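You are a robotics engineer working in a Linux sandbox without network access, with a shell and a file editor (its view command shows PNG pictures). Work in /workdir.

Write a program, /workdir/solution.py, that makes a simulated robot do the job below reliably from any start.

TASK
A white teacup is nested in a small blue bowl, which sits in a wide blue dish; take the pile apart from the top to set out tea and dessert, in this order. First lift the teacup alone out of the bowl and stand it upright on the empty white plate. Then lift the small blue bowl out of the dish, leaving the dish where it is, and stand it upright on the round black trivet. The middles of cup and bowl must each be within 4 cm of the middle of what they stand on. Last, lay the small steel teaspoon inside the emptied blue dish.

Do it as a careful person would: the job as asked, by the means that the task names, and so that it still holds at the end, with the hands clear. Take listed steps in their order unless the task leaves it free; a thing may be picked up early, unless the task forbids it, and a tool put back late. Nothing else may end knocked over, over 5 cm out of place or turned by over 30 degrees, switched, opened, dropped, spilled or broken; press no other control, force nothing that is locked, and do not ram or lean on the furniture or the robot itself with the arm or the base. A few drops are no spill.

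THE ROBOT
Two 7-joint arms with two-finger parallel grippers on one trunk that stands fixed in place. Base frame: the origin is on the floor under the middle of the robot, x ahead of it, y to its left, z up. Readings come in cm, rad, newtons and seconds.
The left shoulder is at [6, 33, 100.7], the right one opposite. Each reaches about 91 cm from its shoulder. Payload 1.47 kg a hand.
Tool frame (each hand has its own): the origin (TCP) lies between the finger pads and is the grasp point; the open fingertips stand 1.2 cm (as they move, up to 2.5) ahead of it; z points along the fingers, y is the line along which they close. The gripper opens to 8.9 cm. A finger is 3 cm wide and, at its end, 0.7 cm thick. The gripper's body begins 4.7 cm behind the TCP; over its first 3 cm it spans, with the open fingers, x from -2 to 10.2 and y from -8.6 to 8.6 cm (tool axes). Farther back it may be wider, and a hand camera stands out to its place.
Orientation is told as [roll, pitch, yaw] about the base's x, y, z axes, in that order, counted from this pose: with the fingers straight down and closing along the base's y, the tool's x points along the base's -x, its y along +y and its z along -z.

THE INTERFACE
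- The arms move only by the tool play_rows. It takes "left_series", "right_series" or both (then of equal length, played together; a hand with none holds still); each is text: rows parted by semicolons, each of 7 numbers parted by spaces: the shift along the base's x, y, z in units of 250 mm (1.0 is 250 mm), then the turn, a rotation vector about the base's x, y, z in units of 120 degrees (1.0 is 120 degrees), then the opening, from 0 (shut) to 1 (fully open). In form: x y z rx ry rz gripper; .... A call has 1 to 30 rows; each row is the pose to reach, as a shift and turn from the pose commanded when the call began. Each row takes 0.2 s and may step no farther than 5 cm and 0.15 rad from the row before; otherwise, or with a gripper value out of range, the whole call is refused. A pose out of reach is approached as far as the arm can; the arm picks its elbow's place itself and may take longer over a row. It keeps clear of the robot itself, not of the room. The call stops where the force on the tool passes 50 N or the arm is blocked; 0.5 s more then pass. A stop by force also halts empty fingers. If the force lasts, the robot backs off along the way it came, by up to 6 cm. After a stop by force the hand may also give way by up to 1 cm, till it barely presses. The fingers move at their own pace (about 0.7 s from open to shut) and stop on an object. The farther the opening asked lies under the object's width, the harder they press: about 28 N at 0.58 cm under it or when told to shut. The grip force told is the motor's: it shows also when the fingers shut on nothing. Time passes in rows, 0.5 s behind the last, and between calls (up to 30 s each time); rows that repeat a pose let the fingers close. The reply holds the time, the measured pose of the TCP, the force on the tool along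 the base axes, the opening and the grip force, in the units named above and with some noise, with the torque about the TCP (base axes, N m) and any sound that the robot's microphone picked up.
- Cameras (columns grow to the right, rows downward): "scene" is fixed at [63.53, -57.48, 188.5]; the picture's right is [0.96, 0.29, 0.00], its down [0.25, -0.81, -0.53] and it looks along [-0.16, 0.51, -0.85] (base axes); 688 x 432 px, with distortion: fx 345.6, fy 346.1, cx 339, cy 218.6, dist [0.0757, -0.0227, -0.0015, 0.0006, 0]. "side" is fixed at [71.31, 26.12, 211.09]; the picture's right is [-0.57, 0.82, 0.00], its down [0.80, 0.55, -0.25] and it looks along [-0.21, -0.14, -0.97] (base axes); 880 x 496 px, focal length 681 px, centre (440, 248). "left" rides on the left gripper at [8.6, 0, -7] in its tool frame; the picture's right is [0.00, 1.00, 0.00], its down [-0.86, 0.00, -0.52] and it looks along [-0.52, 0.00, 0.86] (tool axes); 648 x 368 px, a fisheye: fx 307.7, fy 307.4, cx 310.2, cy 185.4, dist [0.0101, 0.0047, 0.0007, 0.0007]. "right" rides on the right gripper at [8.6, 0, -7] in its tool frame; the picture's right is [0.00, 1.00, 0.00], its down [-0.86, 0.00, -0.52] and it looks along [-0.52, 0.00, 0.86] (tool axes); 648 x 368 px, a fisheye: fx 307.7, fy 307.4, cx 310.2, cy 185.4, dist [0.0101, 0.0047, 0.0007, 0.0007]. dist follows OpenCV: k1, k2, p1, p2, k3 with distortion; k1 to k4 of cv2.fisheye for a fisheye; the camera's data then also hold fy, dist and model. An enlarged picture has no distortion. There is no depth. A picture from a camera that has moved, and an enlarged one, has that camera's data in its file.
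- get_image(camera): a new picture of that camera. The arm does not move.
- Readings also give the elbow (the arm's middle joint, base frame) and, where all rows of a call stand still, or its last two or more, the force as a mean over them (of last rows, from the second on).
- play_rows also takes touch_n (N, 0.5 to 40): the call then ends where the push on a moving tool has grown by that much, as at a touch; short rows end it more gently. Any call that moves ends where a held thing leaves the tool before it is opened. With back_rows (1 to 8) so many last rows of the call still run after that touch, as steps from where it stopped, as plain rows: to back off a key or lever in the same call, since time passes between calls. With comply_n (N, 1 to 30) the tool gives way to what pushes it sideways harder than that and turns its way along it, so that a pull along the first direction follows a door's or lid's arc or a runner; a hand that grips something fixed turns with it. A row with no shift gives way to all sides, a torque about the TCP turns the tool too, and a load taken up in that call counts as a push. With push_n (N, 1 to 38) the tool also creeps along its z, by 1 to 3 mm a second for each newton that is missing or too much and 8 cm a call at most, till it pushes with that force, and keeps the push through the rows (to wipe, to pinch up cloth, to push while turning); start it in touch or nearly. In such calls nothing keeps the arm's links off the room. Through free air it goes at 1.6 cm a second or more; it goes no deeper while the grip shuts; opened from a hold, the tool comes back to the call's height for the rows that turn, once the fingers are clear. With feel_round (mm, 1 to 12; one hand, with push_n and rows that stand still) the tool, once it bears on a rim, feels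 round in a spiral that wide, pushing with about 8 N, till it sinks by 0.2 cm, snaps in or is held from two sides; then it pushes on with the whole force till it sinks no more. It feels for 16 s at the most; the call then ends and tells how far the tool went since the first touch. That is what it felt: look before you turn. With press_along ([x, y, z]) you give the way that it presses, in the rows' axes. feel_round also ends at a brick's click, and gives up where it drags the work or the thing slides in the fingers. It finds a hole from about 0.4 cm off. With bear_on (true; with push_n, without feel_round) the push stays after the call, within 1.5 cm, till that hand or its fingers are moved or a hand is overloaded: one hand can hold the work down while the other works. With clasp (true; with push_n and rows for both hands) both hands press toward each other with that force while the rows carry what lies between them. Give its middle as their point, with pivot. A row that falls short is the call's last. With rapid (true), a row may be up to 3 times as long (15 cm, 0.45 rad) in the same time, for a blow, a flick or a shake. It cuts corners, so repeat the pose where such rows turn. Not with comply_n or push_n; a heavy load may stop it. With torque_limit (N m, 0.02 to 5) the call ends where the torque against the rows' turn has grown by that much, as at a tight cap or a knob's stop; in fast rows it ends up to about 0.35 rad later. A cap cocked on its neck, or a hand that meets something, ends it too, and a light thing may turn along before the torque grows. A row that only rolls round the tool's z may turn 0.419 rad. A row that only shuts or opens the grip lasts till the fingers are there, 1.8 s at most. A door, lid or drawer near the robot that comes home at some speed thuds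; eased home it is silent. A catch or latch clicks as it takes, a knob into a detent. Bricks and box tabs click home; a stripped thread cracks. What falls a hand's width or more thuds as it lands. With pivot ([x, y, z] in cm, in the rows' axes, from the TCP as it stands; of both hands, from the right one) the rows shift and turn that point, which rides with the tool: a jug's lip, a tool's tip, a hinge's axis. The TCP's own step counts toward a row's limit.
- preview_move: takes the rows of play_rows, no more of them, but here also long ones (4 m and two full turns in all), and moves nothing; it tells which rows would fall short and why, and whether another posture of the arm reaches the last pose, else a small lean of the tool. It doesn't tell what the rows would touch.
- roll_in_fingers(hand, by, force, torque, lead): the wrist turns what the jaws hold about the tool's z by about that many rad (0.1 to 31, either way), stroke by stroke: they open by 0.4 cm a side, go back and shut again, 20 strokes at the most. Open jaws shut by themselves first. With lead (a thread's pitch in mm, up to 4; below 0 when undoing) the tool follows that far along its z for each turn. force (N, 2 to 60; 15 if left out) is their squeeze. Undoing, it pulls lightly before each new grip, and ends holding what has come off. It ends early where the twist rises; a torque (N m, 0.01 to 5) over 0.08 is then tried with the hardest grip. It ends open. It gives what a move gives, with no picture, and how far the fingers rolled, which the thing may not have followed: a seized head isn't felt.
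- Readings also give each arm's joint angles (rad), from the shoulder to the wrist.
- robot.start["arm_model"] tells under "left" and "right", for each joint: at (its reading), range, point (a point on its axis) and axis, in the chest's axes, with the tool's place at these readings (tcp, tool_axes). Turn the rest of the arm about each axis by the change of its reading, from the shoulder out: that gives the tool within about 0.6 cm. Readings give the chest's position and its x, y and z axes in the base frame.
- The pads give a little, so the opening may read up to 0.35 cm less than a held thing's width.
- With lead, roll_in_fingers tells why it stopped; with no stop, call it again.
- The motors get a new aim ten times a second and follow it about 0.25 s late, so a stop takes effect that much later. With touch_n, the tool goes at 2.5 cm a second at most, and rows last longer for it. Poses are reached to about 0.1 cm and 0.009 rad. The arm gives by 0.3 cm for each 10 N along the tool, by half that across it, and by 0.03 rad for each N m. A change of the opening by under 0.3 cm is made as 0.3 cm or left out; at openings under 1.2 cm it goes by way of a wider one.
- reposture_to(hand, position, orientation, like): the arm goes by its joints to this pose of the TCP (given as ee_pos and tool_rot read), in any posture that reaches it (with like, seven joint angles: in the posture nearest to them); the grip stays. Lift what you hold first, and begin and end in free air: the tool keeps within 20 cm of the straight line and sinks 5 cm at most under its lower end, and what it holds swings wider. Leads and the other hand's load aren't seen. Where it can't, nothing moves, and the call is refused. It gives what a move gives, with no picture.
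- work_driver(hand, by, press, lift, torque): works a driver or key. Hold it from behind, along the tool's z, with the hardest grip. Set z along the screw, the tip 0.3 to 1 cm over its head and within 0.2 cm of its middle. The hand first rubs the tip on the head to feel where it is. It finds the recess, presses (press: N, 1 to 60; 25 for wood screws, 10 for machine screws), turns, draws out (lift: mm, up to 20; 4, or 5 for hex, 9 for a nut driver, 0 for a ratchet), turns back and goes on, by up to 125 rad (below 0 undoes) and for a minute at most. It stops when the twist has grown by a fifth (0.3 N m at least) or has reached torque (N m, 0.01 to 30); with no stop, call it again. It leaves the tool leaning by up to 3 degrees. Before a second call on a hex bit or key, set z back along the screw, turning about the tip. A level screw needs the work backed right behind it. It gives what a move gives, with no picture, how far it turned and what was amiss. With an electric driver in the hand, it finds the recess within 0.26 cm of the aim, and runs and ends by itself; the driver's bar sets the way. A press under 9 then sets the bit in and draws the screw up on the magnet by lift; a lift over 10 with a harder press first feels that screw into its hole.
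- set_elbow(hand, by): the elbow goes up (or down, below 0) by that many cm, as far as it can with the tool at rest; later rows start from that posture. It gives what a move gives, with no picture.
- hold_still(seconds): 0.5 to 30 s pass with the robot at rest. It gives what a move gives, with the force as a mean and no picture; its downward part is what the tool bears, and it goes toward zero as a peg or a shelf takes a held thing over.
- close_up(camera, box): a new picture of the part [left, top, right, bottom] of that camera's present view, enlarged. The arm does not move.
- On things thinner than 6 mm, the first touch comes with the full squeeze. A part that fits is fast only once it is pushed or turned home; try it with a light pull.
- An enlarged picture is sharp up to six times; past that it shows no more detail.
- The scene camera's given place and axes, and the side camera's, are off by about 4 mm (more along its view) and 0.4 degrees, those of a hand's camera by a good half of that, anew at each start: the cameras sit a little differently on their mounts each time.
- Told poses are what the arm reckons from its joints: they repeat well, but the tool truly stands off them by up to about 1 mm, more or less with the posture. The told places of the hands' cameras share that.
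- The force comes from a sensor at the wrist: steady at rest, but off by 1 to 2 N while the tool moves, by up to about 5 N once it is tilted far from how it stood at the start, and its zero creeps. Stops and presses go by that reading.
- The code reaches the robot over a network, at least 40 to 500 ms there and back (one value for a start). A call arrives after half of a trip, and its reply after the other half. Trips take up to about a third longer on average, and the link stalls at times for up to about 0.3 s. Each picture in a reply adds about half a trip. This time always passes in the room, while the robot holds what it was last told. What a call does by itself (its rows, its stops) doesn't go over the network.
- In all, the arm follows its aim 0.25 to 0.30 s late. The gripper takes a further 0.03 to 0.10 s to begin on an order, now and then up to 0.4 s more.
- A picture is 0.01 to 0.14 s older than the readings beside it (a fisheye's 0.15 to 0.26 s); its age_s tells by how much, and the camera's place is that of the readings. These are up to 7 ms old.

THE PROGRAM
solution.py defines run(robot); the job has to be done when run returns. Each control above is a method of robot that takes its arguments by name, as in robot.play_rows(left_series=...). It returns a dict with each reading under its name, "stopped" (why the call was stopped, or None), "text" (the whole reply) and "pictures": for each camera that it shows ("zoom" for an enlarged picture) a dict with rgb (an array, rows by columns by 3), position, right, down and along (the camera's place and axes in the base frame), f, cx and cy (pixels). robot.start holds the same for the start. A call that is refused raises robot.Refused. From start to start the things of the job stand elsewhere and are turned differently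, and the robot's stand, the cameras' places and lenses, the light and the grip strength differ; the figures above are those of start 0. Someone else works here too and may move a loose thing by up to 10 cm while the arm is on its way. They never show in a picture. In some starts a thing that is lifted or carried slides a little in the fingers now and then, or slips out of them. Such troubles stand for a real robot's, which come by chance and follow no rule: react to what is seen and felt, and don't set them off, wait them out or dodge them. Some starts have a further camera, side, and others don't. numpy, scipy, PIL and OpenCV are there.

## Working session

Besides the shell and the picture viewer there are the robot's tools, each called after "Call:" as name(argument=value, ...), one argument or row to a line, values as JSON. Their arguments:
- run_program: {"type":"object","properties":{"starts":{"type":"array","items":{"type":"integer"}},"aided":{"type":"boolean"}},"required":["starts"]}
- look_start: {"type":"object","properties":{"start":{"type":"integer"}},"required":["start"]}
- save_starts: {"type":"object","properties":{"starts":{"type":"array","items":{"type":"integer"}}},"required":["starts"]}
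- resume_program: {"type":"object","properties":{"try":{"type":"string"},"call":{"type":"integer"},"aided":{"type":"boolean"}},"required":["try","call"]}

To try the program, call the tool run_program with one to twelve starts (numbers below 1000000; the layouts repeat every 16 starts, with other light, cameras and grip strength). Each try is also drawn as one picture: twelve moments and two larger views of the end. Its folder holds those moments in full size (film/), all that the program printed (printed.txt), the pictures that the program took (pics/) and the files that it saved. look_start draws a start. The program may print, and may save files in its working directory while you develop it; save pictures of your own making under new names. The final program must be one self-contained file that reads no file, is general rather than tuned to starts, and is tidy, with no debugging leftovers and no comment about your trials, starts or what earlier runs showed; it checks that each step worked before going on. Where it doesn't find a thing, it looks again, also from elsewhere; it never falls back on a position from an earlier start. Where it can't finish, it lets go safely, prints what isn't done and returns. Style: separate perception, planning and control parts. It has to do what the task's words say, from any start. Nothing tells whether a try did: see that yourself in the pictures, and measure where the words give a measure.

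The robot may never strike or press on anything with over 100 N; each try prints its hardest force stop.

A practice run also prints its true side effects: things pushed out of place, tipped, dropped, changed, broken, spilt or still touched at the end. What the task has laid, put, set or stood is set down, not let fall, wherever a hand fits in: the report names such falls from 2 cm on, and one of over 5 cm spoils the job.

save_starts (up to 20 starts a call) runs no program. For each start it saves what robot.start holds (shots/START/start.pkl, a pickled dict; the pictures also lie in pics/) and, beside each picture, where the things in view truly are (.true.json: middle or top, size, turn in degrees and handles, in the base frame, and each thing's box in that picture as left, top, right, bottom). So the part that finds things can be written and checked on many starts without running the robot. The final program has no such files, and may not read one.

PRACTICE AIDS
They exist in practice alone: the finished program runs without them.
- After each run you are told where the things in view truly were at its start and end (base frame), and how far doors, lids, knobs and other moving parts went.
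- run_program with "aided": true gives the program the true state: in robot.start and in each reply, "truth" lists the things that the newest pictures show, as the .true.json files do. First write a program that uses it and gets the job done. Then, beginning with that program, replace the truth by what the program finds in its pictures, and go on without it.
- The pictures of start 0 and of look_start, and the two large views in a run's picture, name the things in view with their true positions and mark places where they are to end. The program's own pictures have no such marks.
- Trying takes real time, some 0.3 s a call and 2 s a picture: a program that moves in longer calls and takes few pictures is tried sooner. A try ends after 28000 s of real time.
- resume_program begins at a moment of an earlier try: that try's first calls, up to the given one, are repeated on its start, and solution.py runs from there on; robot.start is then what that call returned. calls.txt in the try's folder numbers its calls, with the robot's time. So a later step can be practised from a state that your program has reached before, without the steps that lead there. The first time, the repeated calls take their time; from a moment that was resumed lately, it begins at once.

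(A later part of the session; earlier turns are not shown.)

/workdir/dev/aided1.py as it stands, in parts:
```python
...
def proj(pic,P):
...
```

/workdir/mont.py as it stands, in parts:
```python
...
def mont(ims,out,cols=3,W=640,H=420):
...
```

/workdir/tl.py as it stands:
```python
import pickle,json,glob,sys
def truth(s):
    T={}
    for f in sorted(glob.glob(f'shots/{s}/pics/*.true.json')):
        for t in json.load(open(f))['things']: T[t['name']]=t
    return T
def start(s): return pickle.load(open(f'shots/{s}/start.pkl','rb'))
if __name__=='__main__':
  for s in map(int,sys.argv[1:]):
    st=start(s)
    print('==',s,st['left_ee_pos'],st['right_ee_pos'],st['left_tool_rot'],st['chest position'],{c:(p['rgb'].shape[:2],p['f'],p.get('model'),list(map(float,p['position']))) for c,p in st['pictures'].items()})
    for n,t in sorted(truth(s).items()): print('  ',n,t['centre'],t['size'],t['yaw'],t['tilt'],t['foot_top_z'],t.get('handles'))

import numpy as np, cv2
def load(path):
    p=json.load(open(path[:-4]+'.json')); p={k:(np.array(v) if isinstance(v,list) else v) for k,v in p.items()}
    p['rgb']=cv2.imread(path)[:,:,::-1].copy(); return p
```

Call:
run_program(
  starts=[0,1,2,3,4,5,7,8,9,10,11,14],
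  aided=true,
)

```text
start 0: the program ran to its end; ended at 65 s after 31 calls; force stops 0; side effects: none; picture: runs/004_start0/film.png
truly, at the start (base frame, cm): teacup middle [54.0, 9.9, 95.1], turned -90.0 degrees; side plate middle [53.8, 51.0, 91.0], turned -48.0 degrees; rice bowl middle [54.0, 9.9, 93.3], turned -90.0 degrees; trivet middle [55.0, -18.9, 90.9], turned -27.0 degrees; teaspoon middle [61.7, -38.1, 90.7], turned -44.0 degrees; serving dish middle [54.0, 10.0, 92.2], turned -90.0 degrees
truly, at the end (base frame, cm): teacup middle [53.9, 49.8, 93.7], turned -90.0 degrees; side plate middle [53.8, 51.0, 91.0], turned -48.0 degrees; rice bowl middle [55.1, -18.8, 94.5], turned -89.0 degrees; trivet middle [55.0, -18.9, 90.9], turned -27.0 degrees; teaspoon middle [54.1, 9.9, 93.1], turned -44.0 degrees; serving dish middle [54.0, 10.0, 92.2], turned -90.0 degrees; whole chayote middle [79.0, 27.1, 95.2], turned -150.0 degrees; left burner knob middle [72.7, -13.0, 91.7], turned to 0.0 degrees (shut 0.0, open 170.0); turner middle [84.0, 8.5, 91.0], turned 0.0 degrees; wooden board middle [83.0, 31.5, 91.1], turned -88.0 degrees; garlic bulb middle [90.0, 20.0, 94.8], turned -90.0 degrees; middle burner knob middle [72.7, -25.0, 91.7], turned to 0.0 degrees (shut 0.0, open 170.0); whole chayote middle [85.0, 39.0, 95.5], turned -65.0 degrees
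truly, parts that move: left burner knob turns from 0 (shut) to 170 (open) degrees: 0 at the start, 0 to 0 on the way, 0 at the end; middle burner knob turns from 0 (shut) to 170 (open) degrees: 0 at the start, 0 to 0 on the way, 0 at the end; kitchen scale tare button slides from 0 (shut) to 2 (open) mm: -0 at the start, -0 to -0 on the way, -0 at the end; right burner knob turns from 0 (shut) to 170 (open) degrees: 0 at the start, 0 to 0 on the way, 0 at the end

start 1: the program ran to its end; ended at 68 s after 31 calls; force stops 0; side effects: teaspoon was let fall 3 cm into its place; picture: runs/004_start1/film.png
truly, at the start (base frame, cm): teacup middle [64.0, 14.9, 95.1], turned -90.0 degrees; side plate middle [64.2, 59.6, 91.0], turned -30.0 degrees; rice bowl middle [64.0, 14.9, 93.3], turned -90.0 degrees; trivet middle [60.7, -9.3, 90.9], turned -81.0 degrees; teaspoon middle [68.1, -43.7, 90.7], turned -121.0 degrees; serving dish middle [64.0, 15.0, 92.2], turned -90.0 degrees
truly, at the end (base frame, cm): teacup middle [64.2, 58.4, 93.7], turned -90.0 degrees; side plate middle [64.2, 59.6, 91.0], turned -30.0 degrees; rice bowl middle [60.8, -9.3, 94.5], turned -90.0 degrees; trivet middle [60.7, -9.3, 90.9], turned -81.0 degrees; teaspoon middle [65.3, 3.4, 94.3], turned -130.0 degrees; serving dish middle [64.0, 15.0, 92.2], turned -90.0 degrees; left burner knob middle [82.7, -8.0, 91.7], turned to 0.0 degrees (shut 0.0, open 170.0); middle burner knob middle [82.7, -20.0, 91.7], turned to 0.0 degrees (shut 0.0, open 170.0); turner middle [94.0, 13.5, 91.0], turned 0.0 degrees; whole chayote middle [89.0, 32.0, 95.2], turned -150.0 degrees; garlic bulb middle [100.0, 25.0, 94.8], turned -90.0 degrees; red silicone spatula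 middle [94.3, -29.9, 91.2], turned -82.0 degrees
truly, parts that move: left burner knob turns from 0 (shut) to 170 (open) degrees: 0 at the start, 0 to 0 on the way, 0 at the end; middle burner knob turns from 0 (shut) to 170 (open) degrees: 0 at the start, 0 to 0 on the way, 0 at the end; kitchen scale tare button slides from 0 (shut) to 2 (open) mm: -0 at the start, -0 to -0 on the way, -0 at the end; right burner knob turns from 0 (shut) to 170 (open) degrees: 0 at the start, 0 to 0 on the way, 0 at the end

start 2: the program ran to its end; ended at 66 s after 31 calls; force stops 0; side effects: none; picture: runs/004_start2/film.png
truly, at the start (base frame, cm): teacup middle [59.0, 4.9, 95.1], turned -90.0 degrees; side plate middle [56.8, 53.9, 91.0], turned 53.0 degrees; rice bowl middle [59.0, 4.9, 93.3], turned -90.0 degrees; trivet middle [60.6, -21.6, 90.9], turned -177.0 degrees; teaspoon middle [56.7, -38.6, 90.7], turned -33.0 degrees; serving dish middle [59.0, 5.0, 92.2], turned -90.0 degrees
truly, at the end (base frame, cm): teacup middle [56.8, 52.8, 93.7], turned -89.0 degrees; side plate middle [56.8, 53.9, 91.0], turned 53.0 degrees; rice bowl middle [60.5, -21.6, 94.5], turned -90.0 degrees; trivet middle [60.6, -21.6, 90.9], turned -177.0 degrees; teaspoon middle [59.0, 5.0, 93.1], turned -33.0 degrees; serving dish middle [59.0, 5.0, 92.2], turned -90.0 degrees; whole chayote middle [84.0, 22.0, 95.2], turned -150.0 degrees; turner middle [89.0, 3.5, 91.0], turned 0.0 degrees; left burner knob middle [77.7, -18.0, 91.7], turned to 0.0 degrees (shut 0.0, open 170.0); wooden board middle [88.0, 26.5, 91.1], turned -88.0 degrees; garlic bulb middle [95.0, 15.0, 94.8], turned -90.0 degrees; middle burner knob middle [77.7, -30.0,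 91.7], turned to 0.0 degrees (shut 0.0, open 170.0); whole chayote middle [90.0, 34.0, 95.5], turned -65.0 degrees
truly, parts that move: left burner knob turns from 0 (shut) to 170 (open) degrees: 0 at the start, 0 to 0 on the way, 0 at the end; middle burner knob turns from 0 (shut) to 170 (open) degrees: 0 at the start, 0 to 0 on the way, 0 at the end; kitchen scale tare button slides from 0 (shut) to 2 (open) mm: -0 at the start, -0 to -0 on the way, -0 at the end; right burner knob turns from 0 (shut) to 170 (open) degrees: 0 at the start, 0 to 0 on the way, 0 at the end; left pan cupboard door turns from 0 (shut) to 108 (open) degrees: 0 at the start, 0 to 0 on the way, 0 at the end

start 3: the program ran to its end; ended at 66 s after 31 calls; force stops 0; side effects: teaspoon was let fall 3 cm into its place; picture: runs/004_start3/film.png
truly, at the start (base frame, cm): teacup middle [59.0, 14.9, 95.1], turned -90.0 degrees; side plate middle [52.7, 44.7, 91.0], turned -178.0 degrees; rice bowl middle [59.0, 14.9, 93.3], turned -90.0 degrees; trivet middle [61.1, -10.5, 90.9], turned -97.0 degrees; teaspoon middle [60.6, -30.2, 90.7], turned 15.0 degrees; serving dish middle [59.0, 15.0, 92.2], turned -90.0 degrees
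truly, at the end (base frame, cm): teacup middle [52.7, 43.4, 93.7], turned -91.0 degrees; side plate middle [52.7, 44.7, 91.0], turned -178.0 degrees; rice bowl middle [61.2, -10.5, 94.5], turned -91.0 degrees; trivet middle [61.1, -10.5, 90.9], turned -97.0 degrees; teaspoon middle [57.6, 11.5, 93.1], turned 22.0 degrees; serving dish middle [59.0, 15.0, 92.2], turned -90.0 degrees; left burner knob middle [77.7, -8.0, 91.7], turned to 0.0 degrees (shut 0.0, open 170.0); turner middle [89.0, 13.5, 91.0], turned 0.0 degrees; whole chayote middle [84.0, 32.1, 95.2], turned -150.0 degrees; middle burner knob middle [77.7, -20.0, 91.7], turned to 0.0 degrees (shut 0.0, open 170.0); garlic bulb middle [95.0, 25.0, 94.8], turned -90.0 degrees; wooden board middle [88.0, 36.5, 91.1], turned -88.0 degrees
truly, parts that move: left burner knob turns from 0 (shut) to 170 (open) degrees: 0 at the start, 0 to 0 on the way, 0 at the end; middle burner knob turns from 0 (shut) to 170 (open) degrees: 0 at the start, 0 to 0 on the way, 0 at the end; kitchen scale tare button slides from 0 (shut) to 2 (open) mm: -0 at the start, -0 to -0 on the way, -0 at the end; right burner knob turns from 0 (shut) to 170 (open) degrees: 0 at the start, 0 to 0 on the way, 0 at the end; left pan cupboard door turns from 0 (shut) to 108 (open) degrees: 0 at the start, 0 to 0 on the way, 0 at the end

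start 4: the program ran to its end; ended at 72 s after 31 calls; force stops 0; side effects: none; picture: runs/004_start4/film.png
truly, at the start (base frame, cm): teacup middle [54.0, 9.9, 95.1], turned -90.0 degrees; side plate middle [54.8, 53.2, 91.0], turned -164.0 degrees; rice bowl middle [54.0, 9.9, 93.3], turned -90.0 degrees; trivet middle [49.8, -25.5, 90.9], turned 1.0 degrees; teaspoon middle [59.9, -42.7, 90.7], turned -42.0 degrees; serving dish middle [54.0, 10.0, 92.2], turned -90.0 degrees
truly, at the end (base frame, cm): teacup middle [54.9, 52.0, 93.7], turned -90.0 degrees; side plate middle [54.8, 53.2, 91.0], turned -164.0 degrees; rice bowl middle [49.5, -25.4, 94.5], turned -90.0 degrees; trivet middle [49.8, -25.5, 90.9], turned 1.0 degrees; teaspoon middle [54.0, 10.1, 93.1], turned -42.0 degrees; serving dish middle [54.0, 10.0, 92.2], turned -90.0 degrees; whole chayote middle [79.0, 27.0, 95.2], turned -150.0 degrees; left burner knob middle [72.7, -13.0, 91.7], turned to 0.0 degrees (shut 0.0, open 170.0); turner middle [84.0, 8.5, 91.0], turned 0.0 degrees; wooden board middle [83.0, 31.5, 91.1], turned -88.0 degrees; garlic bulb middle [90.0, 20.0, 94.8], turned -90.0 degrees; middle burner knob middle [72.7, -25.0, 91.7], turned to 0.0 degrees (shut 0.0, open 170.0); whole chayote middle [85.0, 39.0, 95.5], turned -65.0 degrees
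truly, parts that move: left burner knob turns from 0 (shut) to 170 (open) degrees: 0 at the start, 0 to 0 on the way, 0 at the end; middle burner knob turns from 0 (shut) to 170 (open) degrees: 0 at the start, 0 to 0 on the way, 0 at the end; kitchen scale tare button slides from 0 (shut) to 2 (open) mm: -0 at the start, -0 to -0 on the way, -0 at the end; right burner knob turns from 0 (shut) to 170 (open) degrees: 0 at the start, 0 to 0 on the way, 0 at the end

start 5: the program ran to its end; ended at 67 s after 31 calls; force stops 0; side effects: none; picture: runs/004_start5/film.png
truly, at the start (base frame, cm): teacup middle [59.0, 9.9, 95.1], turned -90.0 degrees; side plate middle [55.1, 50.6, 91.0], turned -14.0 degrees; rice bowl middle [59.0, 9.9, 93.3], turned -90.0 degrees; trivet middle [52.9, -16.5, 90.9], turned -9.0 degrees; teaspoon middle [50.4, -42.3, 90.7], turned 160.0 degrees; serving dish middle [59.0, 10.0, 92.2], turned -90.0 degrees
truly, at the end (base frame, cm): teacup middle [55.1, 49.3, 93.7], turned -91.0 degrees; side plate middle [55.1, 50.6, 91.0], turned -14.0 degrees; rice bowl middle [53.0, -16.5, 94.5], turned -91.0 degrees; trivet middle [52.9, -16.5, 90.9], turned -9.0 degrees; teaspoon middle [59.0, 10.0, 93.1], turned 160.0 degrees; serving dish middle [59.0, 10.0, 92.2], turned -90.0 degrees; whole chayote middle [84.0, 27.1, 95.2], turned -150.0 degrees; turner middle [89.0, 8.5, 91.0], turned 0.0 degrees; left burner knob middle [77.7, -13.0, 91.7], turned to 0.0 degrees (shut 0.0, open 170.0); wooden board middle [88.0, 31.5, 91.1], turned -88.0 degrees; garlic bulb middle [95.0, 20.0, 94.8], turned -90.0 degrees; middle burner knob middle [77.7, -25.0, 91.7], turned to 0.0 degrees (shut 0.0, open 170.0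); whole chayote middle [90.0, 39.0, 95.5], turned -65.0 degrees
truly, parts that move: left burner knob turns from 0 (shut) to 170 (open) degrees: 0 at the start, 0 to 0 on the way, 0 at the end; middle burner knob turns from 0 (shut) to 170 (open) degrees: 0 at the start, 0 to 0 on the way, 0 at the end; kitchen scale tare button slides from 0 (shut) to 2 (open) mm: -0 at the start, -0 to -0 on the way, -0 at the end; right burner knob turns from 0 (shut) to 170 (open) degrees: 0 at the start, 0 to 0 on the way, 0 at the end; left pan cupboard door turns from 0 (shut) to 108 (open) degrees: 0 at the start, 0 to 0 on the way, 0 at the end

start 7: the program ran to its end; ended at 66 s after 31 calls; force stops 0; side effects: none; picture: runs/004_start7/film.png
truly, at the start (base frame, cm): teacup middle [54.0, 9.9, 95.1], turned -90.0 degrees; side plate middle [54.0, 56.3, 91.0], turned -90.0 degrees; rice bowl middle [54.0, 9.9, 93.3], turned -90.0 degrees; trivet middle [50.1, -22.4, 90.9], turned -68.0 degrees; teaspoon middle [56.8, -46.8, 90.7], turned 94.0 degrees; serving dish middle [54.0, 10.0, 92.2], turned -90.0 degrees
truly, at the end (base frame, cm): teacup middle [54.0, 55.0, 93.7], turned -91.0 degrees; side plate middle [54.0, 56.3, 91.0], turned -90.0 degrees; rice bowl middle [50.0, -22.6, 94.5], turned -90.0 degrees; trivet middle [50.1, -22.4, 90.9], turned -68.0 degrees; teaspoon middle [54.1, 10.0, 93.1], turned 94.0 degrees; serving dish middle [54.0, 10.0, 92.2], turned -90.0 degrees; whole chayote middle [79.0, 27.0, 95.2], turned -150.0 degrees; left burner knob middle [72.7, -13.0, 91.7], turned to 0.0 degrees (shut 0.0, open 170.0); turner middle [84.0, 8.5, 91.0], turned 0.0 degrees; wooden board middle [83.0, 31.5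, 91.1], turned -88.0 degrees; garlic bulb middle [90.0, 20.0, 94.8], turned -90.0 degrees; middle burner knob middle [72.7, -25.0, 91.7], turned to 0.0 degrees (shut 0.0, open 170.0); whole chayote middle [85.0, 39.0, 95.5], turned -65.0 degrees
truly, parts that move: left burner knob turns from 0 (shut) to 170 (open) degrees: 0 at the start, 0 to 0 on the way, 0 at the end; middle burner knob turns from 0 (shut) to 170 (open) degrees: 0 at the start, 0 to 0 on the way, 0 at the end; kitchen scale tare button slides from 0 (shut) to 2 (open) mm: -0 at the start, -0 to -0 on the way, -0 at the end; right burner knob turns from 0 (shut) to 170 (open) degrees: 0 at the start, 0 to 0 on the way, 0 at the end

start 8: the program ran to its end; ended at 66 s after 31 calls; force stops 0; side effects: none; picture: runs/004_start8/film.png
truly, at the start (base frame, cm): teacup middle [64.0, 4.9, 95.1], turned -90.0 degrees; side plate middle [66.2, 33.8, 91.0], turned 3.0 degrees; rice bowl middle [64.0, 4.9, 93.3], turned -90.0 degrees; trivet middle [67.8, -27.7, 90.9], turned 21.0 degrees; teaspoon middle [65.6, -49.7, 90.7], turned 72.0 degrees; serving dish middle [64.0, 5.0, 92.2], turned -90.0 degrees
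truly, at the end (base frame, cm): teacup middle [66.2, 32.5, 93.7], turned -91.0 degrees; side plate middle [66.2, 33.8, 91.0], turned 3.0 degrees; rice bowl middle [67.9, -27.6, 94.5], turned -90.0 degrees; trivet middle [67.8, -27.7, 90.9], turned 21.0 degrees; teaspoon middle [64.0, 4.8, 93.0], turned 72.0 degrees; serving dish middle [64.0, 5.0, 92.2], turned -90.0 degrees; turner middle [94.0, 3.5, 91.0], turned 0.0 degrees; whole chayote middle [89.0, 22.0, 95.2], turned -150.0 degrees; left burner knob middle [82.7, -18.0, 91.7], turned to 0.0 degrees (shut 0.0, open 170.0); wooden board middle [93.0, 26.5, 91.1], turned -88.0 degrees; garlic bulb middle [100.0, 15.0, 94.8], turned -90.0 degrees; middle burner knob middle [82.7, -30.0, 91.7], turned to 0.0 degrees (shut 0.0, open 170.0); whole chayote middle [95.0, 34.0, 95.5], turned -65.0 degrees
truly, parts that move: left burner knob turns from 0 (shut) to 170 (open) degrees: 0 at the start, 0 to 0 on the way, 0 at the end; middle burner knob turns from 0 (shut) to 170 (open) degrees: 0 at the start, 0 to 0 on the way, 0 at the end; kitchen scale tare button slides from 0 (shut) to 2 (open) mm: -0 at the start, -0 to -0 on the way, -0 at the end; right burner knob turns from 0 (shut) to 170 (open) degrees: 0 at the start, 0 to 0 on the way, 0 at the end; left pan cupboard door turns from 0 (shut) to 108 (open) degrees: 0 at the start, 0 to 0 on the way, 0 at the end

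start 9: the program ran to its end; ended at 64 s after 31 calls; force stops 0; side effects: none; picture: runs/004_start9/film.png
truly, at the start (base frame, cm): teacup middle [64.0, 4.9, 95.1], turned -90.0 degrees; side plate middle [61.1, 34.9, 91.0], turned 168.0 degrees; rice bowl middle [64.0, 4.9, 93.3], turned -90.0 degrees; trivet middle [60.6, -20.0, 90.9], turned 174.0 degrees; teaspoon middle [70.1, -37.1, 90.7], turned -160.0 degrees; serving dish middle [64.0, 5.0, 92.2], turned -90.0 degrees
truly, at the end (base frame, cm): teacup middle [61.3, 33.7, 93.7], turned -89.0 degrees; side plate middle [61.1, 34.9, 91.0], turned 168.0 degrees; rice bowl middle [60.7, -20.1, 94.5], turned -91.0 degrees; trivet middle [60.6, -20.0, 90.9], turned 174.0 degrees; teaspoon middle [63.2, -33.4, 90.7], turned -159.0 degrees; serving dish middle [64.0, 5.0, 92.2], turned -90.0 degrees; turner middle [94.0, 3.5, 91.0], turned 0.0 degrees; whole chayote middle [89.0, 22.0, 95.2], turned -150.0 degrees; left burner knob middle [82.7, -18.0, 91.7], turned to 0.0 degrees (shut 0.0, open 170.0); wooden board middle [93.0, 26.5, 91.1], turned -88.0 degrees; garlic bulb middle [100.0, 15.0, 94.8], turned -90.0 degrees; middle burner knob middle [82.7, -30.0, 91.7], turned to 0.0 degrees (shut 0.0, open 170.0); whole chayote middle [95.0, 34.0, 95.5], turned -65.0 degrees
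truly, parts that move: left burner knob turns from 0 (shut) to 170 (open) degrees: 0 at the start, 0 to 0 on the way, 0 at the end; middle burner knob turns from 0 (shut) to 170 (open) degrees: 0 at the start, 0 to 0 on the way, 0 at the end; kitchen scale tare button slides from 0 (shut) to 2 (open) mm: -0 at the start, -0 to -0 on the way, -0 at the end; right burner knob turns from 0 (shut) to 170 (open) degrees: 0 at the start, 0 to 0 on the way, 0 at the end

start 10: the program ran to its end; ended at 71 s after 31 calls; force stops 0; side effects: none; picture: runs/004_start10/film.png
truly, at the start (base frame, cm): teacup middle [59.0, 9.9, 95.1], turned -90.0 degrees; side plate middle [54.8, 55.6, 91.0], turned -88.0 degrees; rice bowl middle [59.0, 9.9, 93.3], turned -90.0 degrees; trivet middle [61.1, -15.7, 90.9], turned -14.0 degrees; teaspoon middle [58.6, -48.9, 90.7], turned -139.0 degrees; serving dish middle [59.0, 10.0, 92.2], turned -90.0 degrees
truly, at the end (base frame, cm): teacup middle [54.7, 54.3, 93.7], turned -90.0 degrees; side plate middle [54.8, 55.6, 91.0], turned -88.0 degrees; rice bowl middle [61.1, -15.6, 94.5], turned -88.0 degrees; trivet middle [61.1, -15.7, 90.9], turned -14.0 degrees; teaspoon middle [59.4, 10.4, 93.1], turned -139.0 degrees; serving dish middle [59.0, 10.0, 92.2], turned -90.0 degrees; whole chayote middle [84.0, 27.1, 95.2], turned -150.0 degrees; turner middle [89.0, 8.5, 91.0], turned 0.0 degrees; left burner knob middle [77.7, -13.0, 91.7], turned to 0.0 degrees (shut 0.0, open 170.0); wooden board middle [88.0, 31.5, 91.1], turned -88.0 degrees; garlic bulb middle [95.0, 20.0, 94.8], turned -90.0 degrees; middle burner knob middle [77.7, -25.0, 91.7], turned to 0.0 degrees (shut 0.0, open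 170.0); whole chayote middle [90.0, 39.0, 95.5], turned -65.0 degrees
truly, parts that move: left burner knob turns from 0 (shut) to 170 (open) degrees: 0 at the start, 0 to 0 on the way, 0 at the end; middle burner knob turns from 0 (shut) to 170 (open) degrees: 0 at the start, 0 to 0 on the way, 0 at the end; kitchen scale tare button slides from 0 (shut) to 2 (open) mm: -0 at the start, -0 to -0 on the way, -0 at the end; right burner knob turns from 0 (shut) to 170 (open) degrees: 0 at the start, 0 to 0 on the way, 0 at the end

start 11: the program ran to its end; ended at 62 s after 31 calls; force stops 0; side effects: teacup is still touched; picture: runs/004_start11/film.png
truly, at the start (base frame, cm): teacup middle [64.0, 9.9, 95.1], turned -90.0 degrees; side plate middle [63.5, 45.7, 91.0], turned 153.0 degrees; rice bowl middle [64.0, 9.9, 93.3], turned -90.0 degrees; trivet middle [62.4, -17.3, 90.9], turned -93.0 degrees; teaspoon middle [56.7, -49.0, 90.7], turned 28.0 degrees; serving dish middle [64.0, 10.0, 92.2], turned -90.0 degrees
truly, at the end (base frame, cm): teacup middle [64.6, 10.5, 95.0], turned -91.0 degrees; side plate middle [63.5, 45.7, 91.0], turned 153.0 degrees; rice bowl middle [64.5, 10.7, 93.3], turned -92.0 degrees; trivet middle [62.4, -17.3, 90.9], turned -93.0 degrees; teaspoon middle [58.2, -55.4, 90.7], turned 40.0 degrees; serving dish middle [64.0, 10.0, 92.2], turned -90.0 degrees; left burner knob middle [82.7, -13.0, 91.7], turned to 0.0 degrees (shut 0.0, open 170.0); turner middle [94.0, 8.5, 91.0], turned 0.0 degrees; whole chayote middle [89.0, 27.0, 95.2], turned -150.0 degrees; middle burner knob middle [82.7, -25.0, 91.7], turned to 0.0 degrees (shut 0.0, open 170.0); garlic bulb middle [100.0,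 20.0, 94.8], turned -90.0 degrees; wooden board middle [93.0, 31.5, 91.1], turned -88.0 degrees
truly, parts that move: left burner knob turns from 0 (shut) to 170 (open) degrees: 0 at the start, 0 to 0 on the way, 0 at the end; middle burner knob turns from 0 (shut) to 170 (open) degrees: 0 at the start, 0 to 0 on the way, 0 at the end; right burner knob turns from 0 (shut) to 170 (open) degrees: 0 at the start, 0 to 0 on the way, 0 at the end; left pan cupboard door turns from 0 (shut) to 108 (open) degrees: 0 at the start, 0 to 0 on the way, 0 at the end

start 14: the program ran to its end; ended at 70 s after 31 calls; force stops 0; side effects: none; picture: runs/004_start14/film.png
truly, at the start (base frame, cm): teacup middle [59.0, 14.9, 95.1], turned -90.0 degrees; side plate middle [54.4, 62.5, 91.0], turned 8.0 degrees; rice bowl middle [59.0, 14.9, 93.3], turned -90.0 degrees; trivet middle [59.2, -8.4, 90.9], turned -91.0 degrees; teaspoon middle [57.8, -30.8, 90.7], turned -74.0 degrees; serving dish middle [59.0, 15.0, 92.2], turned -90.0 degrees
truly, at the end (base frame, cm): teacup middle [54.7, 61.5, 93.7], turned -87.0 degrees; side plate middle [54.4, 62.5, 91.0], turned 8.0 degrees; rice bowl middle [59.3, -8.4, 94.5], turned -90.0 degrees; trivet middle [59.2, -8.4, 90.9], turned -91.0 degrees; teaspoon middle [58.1, -30.4, 90.7], turned -74.0 degrees; serving dish middle [59.0, 15.0, 92.2], turned -90.0 degrees; left burner knob middle [77.7, -8.0, 91.7], turned to 0.0 degrees (shut 0.0, open 170.0); turner middle [89.0, 13.5, 91.0], turned 0.0 degrees; whole chayote middle [84.0, 32.0, 95.2], turned -150.0 degrees; middle burner knob middle [77.7, -20.0, 91.7], turned to 0.0 degrees (shut 0.0, open 170.0); garlic bulb middle [95.0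, 25.0, 94.8], turned -90.0 degrees; wooden board middle [88.0, 36.5, 91.1], turned -88.0 degrees; whole chayote middle [90.0, 44.0, 95.5], turned -65.0 degrees
truly, parts that move: left burner knob turns from 0 (shut) to 170 (open) degrees: 0 at the start, 0 to 0 on the way, 0 at the end; middle burner knob turns from 0 (shut) to 170 (open) degrees: 0 at the start, 0 to 0 on the way, 0 at the end; kitchen scale tare button slides from 0 (shut) to 2 (open) mm: -0 at the start, -0 to -0 on the way, -0 at the end; right burner knob turns from 0 (shut) to 170 (open) degrees: 0 at the start, 0 to 0 on the way, 0 at the end; left pan cupboard door turns from 0 (shut) to 108 (open) degrees: 0 at the start, 0 to 0 on the way, 0 at the end
```

```bash
cd /workdir; f(){ sed -e 's/ elb \[[^]]*\]//; s/stop None \[\]//; s/the force on the tool changed.*got/TOUCH/' $1 | cut -c1-230; }; for s in 1 3 9 14; do echo == $s; f runs/004_start$s/log.txt | tail -n 17 | head -13; done; echo == 11; cut -c1-260 runs/004_start11/log.txt | head -14; grep -h "TRUE teaspoon" runs/004_start11/log.txt; python3 -c "
from tl import *
for s in range(16): st=start(s); print(s,st['left_joint angles'],st['right_joint angles'])"
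```

```text
== 1
right t 48.6 [68.16, -43.63, 103.96] F [0.1, 0.2, 0.1] w 2.45 0.0 
right t 50.0 [68.03, -43.8, 95.03] F [0.3, -0.2, -0.3] w 2.45 0.0 
right t 53.1 [68.12, -43.74, 92.53] F [0.0, 0.0, 0.6] w 2.45 0.0 stop stopped in row 11 (right hand): TOUCH []
right t 54.0 [68.13, -43.74, 92.87] F [0.1, 0.0, -0.1] w 2.45 0.1 
right t 55.5 [68.13, -43.74, 92.84] F [0.2, 0.1, 0.0] w 0.68 27.4 
     TRUE teaspoon [68.1, -43.7, 90.7] yaw -122.0 tilt 1 [90.0, 91.5]
right t 58.0 [68.11, -43.69, 102.33] F [0.0, -0.2, -0.2] w 0.68 27.8 
     TRUE teaspoon [68.1, -43.7, 100.2] yaw -122.0 tilt 1 [99.5, 101.0]
right t 61.8 [65.05, -1.43, 102.29] F [0.1, -0.1, -0.4] w 0.68 27.1 
     TRUE teaspoon [65.0, -1.4, 100.2] yaw -122.0 tilt 1 [99.4, 100.9]
right t 62.8 [64.85, -0.64, 101.93] F [0.3, -0.3, -0.5] w 0.68 27.4 
     TRUE teaspoon [64.8, -0.6, 99.8] yaw -122.0 tilt 1 [99.1, 100.5]
right t 65.3 [64.56, 1.37, 100.62] F [0.2, 0.0, -0.3] w 0.68 28.0 
== 3
right t 44.0 [53.78, -10.49, 103.45] F [-0.2, 0.0, -0.5] w 2.48 0.1 
right t 46.7 [60.7, -30.2, 103.98] F [-0.1, 0.1, -0.2] w 2.48 0.0 
right t 48.0 [60.53, -30.29, 94.99] F [0.2, -0.2, 0.2] w 2.48 0.1 
right t 50.8 [60.63, -30.17, 92.49] F [0.1, 0.0, 0.3] w 2.48 0.2 stop stopped in row 10 (right hand): TOUCH []
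right t 51.7 [60.58, -30.15, 92.8] F [0.1, 0.0, -0.2] w 2.48 0.1 
right t 53.4 [60.59, -30.17, 92.8] F [0.0, 0.0, 0.0] w 0.68 20.1 
right t 56.0 [60.63, -30.11, 102.29] F [0.2, 0.2, -0.5] w 0.68 19.2 
     TRUE teaspoon [60.6, -30.1, 100.2] yaw 15.0 tilt 0 [99.5, 100.9]
right t 59.5 [59.14, 7.64, 102.24] F [-0.2, 0.1, -0.5] w 0.68 19.6 
     TRUE teaspoon [59.1, 7.6, 100.2] yaw 15.0 tilt 0 [99.4, 100.9]
right t 60.6 [59.01, 8.54, 101.32] F [0.0, 0.2, -0.7] w 0.68 19.7 
     TRUE teaspoon [59.0, 8.5, 99.2] yaw 15.0 tilt 0 [98.5, 100.0]
right t 63.7 [58.9, 10.75, 98.17] F [0.3, 0.1, -0.6] w 0.68 19.4 
== 9
right t 38.5 [54.8, -20.06, 97.64] F [0.1, 0.3, -1.4] w 0.99 27.7 stop stopped in row 8 (right hand): TOUCH []
     TRUE rice bowl [60.7, -20.1, 94.5] yaw -91.0 tilt 0 [91.8, 97.1]
right t 39.7 [54.8, -20.06, 97.64] F [0.4, 0.0, 0.0] w 2.52 0.0 
right t 41.1 [53.28, -20.08, 103.45] F [0.0, -0.4, -0.1] w 2.52 0.0 
right t 44.3 [70.11, -37.05, 104.09] F [-0.1, -0.1, -0.2] w 2.52 0.1 
right t 45.6 [70.1, -37.02, 94.95] F [0.0, -0.4, 0.0] w 2.52 0.1 
     TRUE teaspoon [63.2, -33.5, 90.7] yaw -159.0 tilt 0 [90.0, 91.4]
right t 48.3 [70.12, -37.12, 92.44] F [-0.1, -0.1, 0.4] w 2.52 0.0 stop stopped in row 10 (right hand): TOUCH []
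     TRUE teaspoon [63.2, -33.4, 90.7] yaw -159.0 tilt 5 [89.9, 91.5]
right t 49.9 [70.11, -37.11, 92.66] F [-0.1, -0.5, -0.3] w 2.52 0.0 
right t 51.3 [70.11, -37.11, 92.66] F [-0.2, -0.5, -0.1] w 0.0 21.3 
right t 53.7 [70.13, -37.15, 102.09] F [-0.3, -0.3, -0.2] w 0.0 20.7 
right t 57.1 [64.62, -0.71, 102.06] F [-0.1, -0.2, -0.3] w 0.0 21.6 
== 14
     TRUE rice bowl [59.3, -8.4, 94.5] yaw -90.0 tilt 1 [91.8, 97.2]
right t 46.0 [53.42, -8.4, 97.55] F [-0.2, 0.1, 0.2] w 2.48 0.0 
     TRUE rice bowl [59.3, -8.4, 94.5] yaw -90.0 tilt 0 [91.8, 97.1]
right t 47.6 [51.83, -8.39, 103.35] F [-0.2, 0.4, 0.0] w 2.48 0.0 
right t 49.6 [57.84, -30.84, 104.08] F [-0.4, -0.2, 0.6] w 2.48 0.0 
right t 51.1 [57.83, -30.78, 94.87] F [-0.2, -0.2, -0.1] w 2.48 0.1 
right t 54.1 [57.82, -30.8, 92.46] F [0.0, -0.1, 0.6] w 2.48 0.1 stop stopped in row 10 (right hand): TOUCH []
right t 55.1 [57.81, -30.79, 92.8] F [0.0, 0.0, -0.2] w 2.48 0.0 
right t 56.9 [57.81, -30.79, 92.78] F [0.0, 0.2, 0.0] w 0.66 26.8 
     TRUE teaspoon [57.8, -30.8, 90.7] yaw -75.0 tilt 1 [90.0, 91.5]
right t 58.5 [57.79, -30.83, 98.8] F [-0.1, 0.0, 0.7] w 0.0 21.8 stop stopped in row 5 (right hand): the held thing left the tool; the commanded pose is now the measured one []
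     TRUE teaspoon [58.1, -30.4, 90.7] yaw -74.0 tilt 13 [89.7, 91.8]
right t 62.3 [58.72, 8.75, 101.74] F [0.0, 0.3, -0.3] w 0.0 21.8 
== 11
     TRUE teacup [64.0, 9.9, 95.1] yaw -90.0 tilt 1 [91.9, 98.3]
     TRUE side plate [63.5, 45.7, 91.0] yaw 153.0 tilt 0 [90.0, 92.0]
     TRUE rice bowl [64.0, 9.9, 93.3] yaw -90.0 tilt 0 [90.6, 95.9]
     TRUE trivet [62.4, -17.3, 90.9] yaw -93.0 tilt 0 [90.0, 91.8]
     TRUE teaspoon [56.7, -49.0, 90.7] yaw 28.0 tilt 0 [90.0, 91.4]
     TRUE serving dish [64.0, 10.0, 92.2] yaw -90.0 tilt 0 [90.0, 94.5]
left t 3.3 [46.15, 28.58, 113.36] F [-0.2, -0.2, 0.0] w 2.6 0.1 elb [28.89, 14.49, 105.41] stop None []
left t 5.0 [46.22, 28.71, 113.23] F [-0.2, -0.4, 0.1] w 2.6 0.0 elb [28.9, 14.6, 105.31] stop None []
left t 6.7 [46.22, 28.71, 113.23] F [0.0, -0.4, 0.0] w 0.0 23.0 elb [28.9, 14.6, 105.31] stop None []
left t 7.5 [46.22, 28.71, 113.23] F [-0.2, -0.3, 0.2] w 0.0 22.5 elb [28.9, 14.6, 105.31] stop None []
left t 9.2 [52.0, 36.43, 109.1] F [-0.3, 0.0, 0.2] w 0.0 22.7 elb [30.22, 16.38, 105.5] stop None []
left t 11.9 [58.02, 43.83, 101.04] F [-0.2, -0.1, 0.2] w 0.0 23.1 elb [31.9, 18.79, 103.91] stop None []
left t 16.4 [59.42, 45.67, 95.85] F [-0.1, -0.3, 0.2] w 0.0 22.8 elb [32.29, 19.0, 101.4] stop None []
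left t 17.6 [59.42, 45.67, 95.87] F [-0.4, -0.3, 0.0] w 2.48 0.0 elb [32.29, 19.0, 101.4] stop None []
     TRUE teaspoon [56.7, -49.0, 90.7] yaw 28.0 tilt 0 [90.0, 91.4]
     TRUE teaspoon [58.1, -55.3, 90.7] yaw 40.0 tilt 18 [89.6, 91.9]
     TRUE teaspoon [58.2, -55.4, 90.7] yaw 40.0 tilt 18 [89.6, 91.9]
0 [1.201, -0.553, -0.447, 1.733, -0.244, 1.908, -2.412] [1.185, -0.41, -0.459, 1.698, -0.182, 1.812, -2.423]
1 [1.127, -0.393, -0.421, 1.655, -0.162, 1.841, -2.454] [0.656, -0.152, 0.014, 1.613, 0.002, 1.681, -2.471]
2 [1.25, -0.51, -0.492, 1.813, -0.239, 1.78, -2.381] [1.033, -0.262, -0.356, 1.527, -0.094, 1.861, -2.482]
3 [1.237, -0.435, -0.483, 1.611, -0.211, 1.915, -2.421] [0.808, -0.227, -0.159, 1.623, -0.037, 1.744, -2.496]
4 [0.988, -0.335, -0.316, 1.754, -0.105, 1.707, -2.468] [0.99, -0.279, -0.323, 1.583, -0.091, 1.822, -2.484]
5 [0.895, -0.513, -0.286, 1.899, -0.138, 1.733, -2.519] [1.178, -0.316, -0.463, 1.497, -0.15, 1.925, -2.457]
6 [1.21, -0.412, -0.473, 1.745, -0.187, 1.763, -2.409] [1.236, -0.408, -0.483, 1.489, -0.208, 2.009, -2.442]
7 [0.963, -0.351, -0.325, 1.522, -0.119, 1.951, -2.527] [0.695, -0.199, 0.072, 1.356, 0.014, 1.983, -2.374]
8 [1.194, -0.405, -0.463, 1.745, -0.18, 1.759, -2.412] [1.148, -0.38, -0.435, 1.728, -0.161, 1.759, -2.429]
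9 [1.037, -0.265, -0.36, 1.541, -0.094, 1.848, -2.478] [0.99, -0.265, -0.325, 1.524, -0.089, 1.871, -2.492]
10 [1.183, -0.438, -0.456, 1.777, -0.19, 1.758, -2.414] [1.166, -0.283, -0.459, 1.471, -0.133, 1.922, -2.463]
11 [-0.819, -0.414, 0.024, 1.592, 0.01, 1.962, 2.349] [0.71, -0.288, 0.026, 1.463, 0.007, 1.965, -2.402]
12 [0.859, -0.199, -0.218, 1.457, -0.044, 1.876, -2.51] [1.194, -0.37, -0.468, 1.574, -0.171, 1.894, -2.44]
13 [1.292, -0.382, -0.525, 1.438, -0.209, 2.03, -2.436] [1.255, -0.307, -0.518, 1.445, -0.161, 1.958, -2.449]
14 [1.412, -0.799, -0.513, 1.922, -0.384, 1.925, -2.243] [0.698, -0.178, 0.094, 1.398, 0.021, 1.923, -2.344]
15 [1.316, -0.613, -0.513, 1.855, -0.297, 1.826, -2.335] [0.962, -0.234, -0.291, 1.566, -0.068, 1.801, -2.478]
```

Call:
save_starts(
  starts=[16,17,18,19,20,21,22,23,24,25,26,27,28,29,30,31,32,33,34,35],
)

```text
shots/16: start.pkl, pics/000_scene.true.json, pics/000_right.true.json, pics/000_left.true.json, pics/000_side.true.json
shots/17: start.pkl, pics/000_scene.true.json, pics/000_right.true.json, pics/000_left.true.json, pics/000_side.true.json
shots/18: start.pkl, pics/000_scene.true.json, pics/000_right.true.json, pics/000_left.true.json, pics/000_side.true.json
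shots/19: start.pkl, pics/000_scene.true.json, pics/000_right.true.json, pics/000_left.true.json, pics/000_side.true.json
shots/20: start.pkl, pics/000_scene.true.json, pics/000_right.true.json, pics/000_left.true.json, pics/000_side.true.json
shots/21: start.pkl, pics/000_scene.true.json, pics/000_right.true.json, pics/000_left.true.json, pics/000_side.true.json
shots/22: start.pkl, pics/000_scene.true.json, pics/000_right.true.json, pics/000_left.true.json, pics/000_side.true.json
shots/23: start.pkl, pics/000_scene.true.json, pics/000_right.true.json, pics/000_left.true.json, pics/000_side.true.json
shots/24: start.pkl, pics/000_scene.true.json, pics/000_right.true.json, pics/000_left.true.json, pics/000_side.true.json
shots/25: start.pkl, pics/000_scene.true.json, pics/000_right.true.json, pics/000_left.true.json, pics/000_side.true.json
shots/26: start.pkl, pics/000_scene.true.json, pics/000_right.true.json, pics/000_left.true.json, pics/000_side.true.json
shots/27: start.pkl, pics/000_scene.true.json, pics/000_right.true.json, pics/000_left.true.json, pics/000_side.true.json
shots/28: start.pkl, pics/000_scene.true.json, pics/000_right.true.json, pics/000_left.true.json, pics/000_side.true.json
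shots/29: start.pkl, pics/000_scene.true.json, pics/000_right.true.json, pics/000_left.true.json, pics/000_side.true.json
shots/30: start.pkl, pics/000_scene.true.json, pics/000_right.true.json, pics/000_left.true.json, pics/000_side.true.json
shots/31: start.pkl, pics/000_scene.true.json, pics/000_right.true.json, pics/000_left.true.json, pics/000_side.true.json
shots/32: start.pkl, pics/000_scene.true.json, pics/000_right.true.json, pics/000_left.true.json, pics/000_side.true.json
shots/33: start.pkl, pics/000_scene.true.json, pics/000_right.true.json, pics/000_left.true.json, pics/000_side.true.json
shots/34: start.pkl, pics/000_scene.true.json, pics/000_right.true.json, pics/000_left.true.json, pics/000_side.true.json
shots/35: start.pkl, pics/000_scene.true.json, pics/000_right.true.json, pics/000_left.true.json, pics/000_side.true.json
```

Call:
save_starts(
  starts=[36,37,38,39,40,41,42,43,44,45,46,47,48,49,50,51,52,53,54,55],
)

```text
shots/36: start.pkl, pics/000_scene.true.json, pics/000_right.true.json, pics/000_left.true.json, pics/000_side.true.json
shots/37: start.pkl, pics/000_scene.true.json, pics/000_right.true.json, pics/000_left.true.json, pics/000_side.true.json
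shots/38: start.pkl, pics/000_scene.true.json, pics/000_right.true.json, pics/000_left.true.json, pics/000_side.true.json
shots/39: start.pkl, pics/000_scene.true.json, pics/000_right.true.json, pics/000_left.true.json, pics/000_side.true.json
shots/40: start.pkl, pics/000_scene.true.json, pics/000_right.true.json, pics/000_left.true.json, pics/000_side.true.json
shots/41: start.pkl, pics/000_scene.true.json, pics/000_right.true.json, pics/000_left.true.json, pics/000_side.true.json
shots/42: start.pkl, pics/000_scene.true.json, pics/000_right.true.json, pics/000_left.true.json, pics/000_side.true.json
shots/43: start.pkl, pics/000_scene.true.json, pics/000_right.true.json, pics/000_left.true.json, pics/000_side.true.json
shots/44: start.pkl, pics/000_scene.true.json, pics/000_right.true.json, pics/000_left.true.json, pics/000_side.true.json
shots/45: start.pkl, pics/000_scene.true.json, pics/000_right.true.json, pics/000_left.true.json, pics/000_side.true.json
shots/46: start.pkl, pics/000_scene.true.json, pics/000_right.true.json, pics/000_left.true.json, pics/000_side.true.json
shots/47: start.pkl, pics/000_scene.true.json, pics/000_right.true.json, pics/000_left.true.json, pics/000_side.true.json
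shots/48: start.pkl, pics/000_scene.true.json, pics/000_right.true.json, pics/000_left.true.json, pics/000_side.true.json
shots/49: start.pkl, pics/000_scene.true.json, pics/000_right.true.json, pics/000_left.true.json, pics/000_side.true.json
shots/50: start.pkl, pics/000_scene.true.json, pics/000_right.true.json, pics/000_left.true.json, pics/000_side.true.json
shots/51: start.pkl, pics/000_scene.true.json, pics/000_right.true.json, pics/000_left.true.json, pics/000_side.true.json
shots/52: start.pkl, pics/000_scene.true.json, pics/000_right.true.json, pics/000_left.true.json, pics/000_side.true.json
shots/53: start.pkl, pics/000_scene.true.json, pics/000_right.true.json, pics/000_left.true.json, pics/000_side.true.json
shots/54: start.pkl, pics/000_scene.true.json, pics/000_right.true.json, pics/000_left.true.json, pics/000_side.true.json
shots/55: start.pkl, pics/000_scene.true.json, pics/000_right.true.json, pics/000_left.true.json, pics/000_side.true.json
```

Call:
save_starts(
  starts=[56,57,58,59,60,61,62,63,64,65,66,67,68,69,70,71,75,77,78,79],
)

```text
shots/56: start.pkl, pics/000_scene.true.json, pics/000_right.true.json, pics/000_left.true.json, pics/000_side.true.json
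shots/57: start.pkl, pics/000_scene.true.json, pics/000_right.true.json, pics/000_left.true.json, pics/000_side.true.json
shots/58: start.pkl, pics/000_scene.true.json, pics/000_right.true.json, pics/000_left.true.json, pics/000_side.true.json
shots/59: start.pkl, pics/000_scene.true.json, pics/000_right.true.json, pics/000_left.true.json, pics/000_side.true.json
shots/60: start.pkl, pics/000_scene.true.json, pics/000_right.true.json, pics/000_left.true.json, pics/000_side.true.json
shots/61: start.pkl, pics/000_scene.true.json, pics/000_right.true.json, pics/000_left.true.json, pics/000_side.true.json
shots/62: start.pkl, pics/000_scene.true.json, pics/000_right.true.json, pics/000_left.true.json, pics/000_side.true.json
shots/63: start.pkl, pics/000_scene.true.json, pics/000_right.true.json, pics/000_left.true.json, pics/000_side.true.json
shots/64: start.pkl, pics/000_scene.true.json, pics/000_right.true.json, pics/000_left.true.json, pics/000_side.true.json
shots/65: start.pkl, pics/000_scene.true.json, pics/000_right.true.json, pics/000_left.true.json, pics/000_side.true.json
shots/66: start.pkl, pics/000_scene.true.json, pics/000_right.true.json, pics/000_left.true.json, pics/000_side.true.json
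shots/67: start.pkl, pics/000_scene.true.json, pics/000_right.true.json, pics/000_left.true.json, pics/000_side.true.json
shots/68: start.pkl, pics/000_scene.true.json, pics/000_right.true.json, pics/000_left.true.json, pics/000_side.true.json
shots/69: start.pkl, pics/000_scene.true.json, pics/000_right.true.json, pics/000_left.true.json, pics/000_side.true.json
shots/70: start.pkl, pics/000_scene.true.json, pics/000_right.true.json, pics/000_left.true.json, pics/000_side.true.json
shots/71: start.pkl, pics/000_scene.true.json, pics/000_right.true.json, pics/000_left.true.json, pics/000_side.true.json
shots/75: start.pkl, pics/000_scene.true.json, pics/000_right.true.json, pics/000_left.true.json, pics/000_side.true.json
shots/77: start.pkl, pics/000_scene.true.json, pics/000_right.true.json, pics/000_left.true.json, pics/000_side.true.json
shots/78: start.pkl, pics/000_scene.true.json, pics/000_right.true.json, pics/000_left.true.json, pics/000_side.true.json
shots/79: start.pkl, pics/000_scene.true.json, pics/000_right.true.json, pics/000_left.true.json, pics/000_side.true.json
```

```bash
cd /workdir; cat dev/lib0.py > solution.py; cat >> solution.py <<'E'
def run(robot):
    for s in ['0.5 0 -0.4 0 0 -0.75 0.3; 0.8 0 -0.6 0 0 -1.4 0.3; 0.8 0 -0.6 0 0 -2.0 0.3','0.5 0 -0.4 0 0 0 0.3; 1.6 0.5 -0.6 0 0 0 0.3; 0.5 0 -0.4 0 0 0 0.3','0 0 0 0 0 1.2 0.3','0 1.3 0 0 0 0 0.3']:
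        o=robot.preview_move(right_series=s); print({k:v for k,v in o.items() if k not in('truth','pictures')})
    print([a for a in dir(robot) if not a.startswith('_')])
E
python3 -c "
from tl import *
import os
S=sorted(map(int,os.listdir('shots')))
print([s for s in S if 'side' not in start(s)['pictures']])
for s in S:
    a,b=truth(s),truth(s%16)
    if any(a[n]['centre']!=b[n]['centre'] or a[n]['size']!=b[n]['size'] for n in a if n in b): print('differs',s)
    st=start(s)
    if st['left_joint angles'][6]>-2 or st['right_joint angles'][6]>-2: print(s,st['left_ee_pos'],st['right_ee_pos'])
print(start(16)['pictures']['scene']['position'],start(32)['pictures']['scene']['position'],start(16)['left_ee_pos'])
"
```

```text
[]
11 [26.9, 53.62, 125.2] [30.21, -10.65, 126.0]
[ 60.38 -57.29 189.2 ] [ 51.42 -61.82 186.01] [35.6, 16.36, 122.05]
```

Call:
run_program(
  starts=[0],
  aided=true,
)

```text
start 0: the program ran to its end; ended at 0 s after 4 calls; force stops 0; side effects: none; picture: runs/008_start0/film.png
truly, at the start (base frame, cm): teacup middle [54.0, 9.9, 95.1], turned -90.0 degrees; side plate middle [53.8, 51.0, 91.0], turned -48.0 degrees; rice bowl middle [54.0, 9.9, 93.3], turned -90.0 degrees; trivet middle [55.0, -18.9, 90.9], turned -27.0 degrees; teaspoon middle [61.7, -38.1, 90.7], turned -44.0 degrees; serving dish middle [54.0, 10.0, 92.2], turned -90.0 degrees
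truly, at the end (base frame, cm): teacup middle [54.0, 9.9, 95.1], turned -90.0 degrees; side plate middle [53.8, 51.0, 91.0], turned -48.0 degrees; rice bowl middle [54.0, 9.9, 93.3], turned -90.0 degrees; trivet middle [55.0, -18.9, 90.9], turned -27.0 degrees; teaspoon middle [61.7, -38.1, 90.7], turned -44.0 degrees; serving dish middle [54.0, 10.0, 92.2], turned -90.0 degrees
{'stopped': None, 'text': 'every row is in reach', 'every row is in reach': ''}
{'stopped': None, 'text': 'right hand would fall short: row 2, 3 (row 2: the arm is stretched; short by 11.3 cm and 0.0 rad; another posture of the arm reaches the last pose)', 'right hand would fall short': 'row 2, 3 (row 2: the arm is stretched; short by 11.3 cm and 0.0 rad; another posture of the arm reaches the last pose)'}
{'stopped': None, 'text': "right hand would fall short: row 1 (row 1: the arm would meet the robot's body; short by 0.0 cm and 0.785 rad; another posture of the arm reaches the last pose)", 'right hand would fall short': "row 1 (row 1: the arm would meet the robot's body; short by 0.0 cm and 0.785 rad; another posture of the arm reaches the last pose)"}
{'stopped': None, 'text': 'right hand would fall short: row 1 (row 1: the arm is stretched; short by 3.1 cm and 0.0 rad; no clear posture reaches the last pose from here; it does with the tool turned by [0.524, 0.0, 0.0] rad about the base axes)', 'right hand would fall short': 'row 1 (row 1: the arm is stretched; short by 3.1 cm and 0.0 rad; no clear posture reaches the last pose from here; it does with the tool turned by [0.524, 0.0, 0.0] rad about the base axes)'}
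['Refused', 'start']
```

```bash
cd /workdir; cat > dev/meas2.py <<'E'
import sys; sys.path[:0]=['/workdir','/workdir/dev']
from tl import *; from lib0 import proj; from mont import mont
def plane(pic,c,a,b,ha,hb,res):
    U,V=np.meshgrid(np.arange(-ha,ha,res),np.arange(-hb,hb,res))
    P=np.array(c)+U[...,None]*a+V[...,None]*b
    q=proj(pic,P.reshape(-1,3)).reshape(*U.shape,2).astype(np.float32)
    im=cv2.remap(pic['rgb'],q[...,0],q[...,1],cv2.INTER_CUBIC)[:,:,::-1].copy()
    for i in range(-int(ha),int(ha)+1):
        for j in range(-int(hb),int(hb)+1): cv2.circle(im,(int((i+ha)/res),int((j+hb)/res)),2 if i==0 or j==0 else 1,(0,0,255),-1)
    return im
ims=[]
for f,c,y in[('002_start0/pics/021_right',(61.7,-38.1,90.8),-44),('002_start0/pics/004_zoom',(61.7,-38.1,90.8),-44),('002_start0/pics/019_right',(61.7,-38.1,90.8),-44),('003_start6/pics/044_right',(52.1,-39.3,90.8),128)]:
    y=np.radians(y); a=np.array([np.cos(y),np.sin(y),0]); b=np.array([np.sin(y),-np.cos(y),0])
    ims.append(plane(load('/workdir/runs/'+f+'.png'),c,a,b,9,3,.025))
mont(ims,'/workdir/pics/a.png',2,720,240)
E
python3 dev/meas2.py
```

```text
(no output)
```

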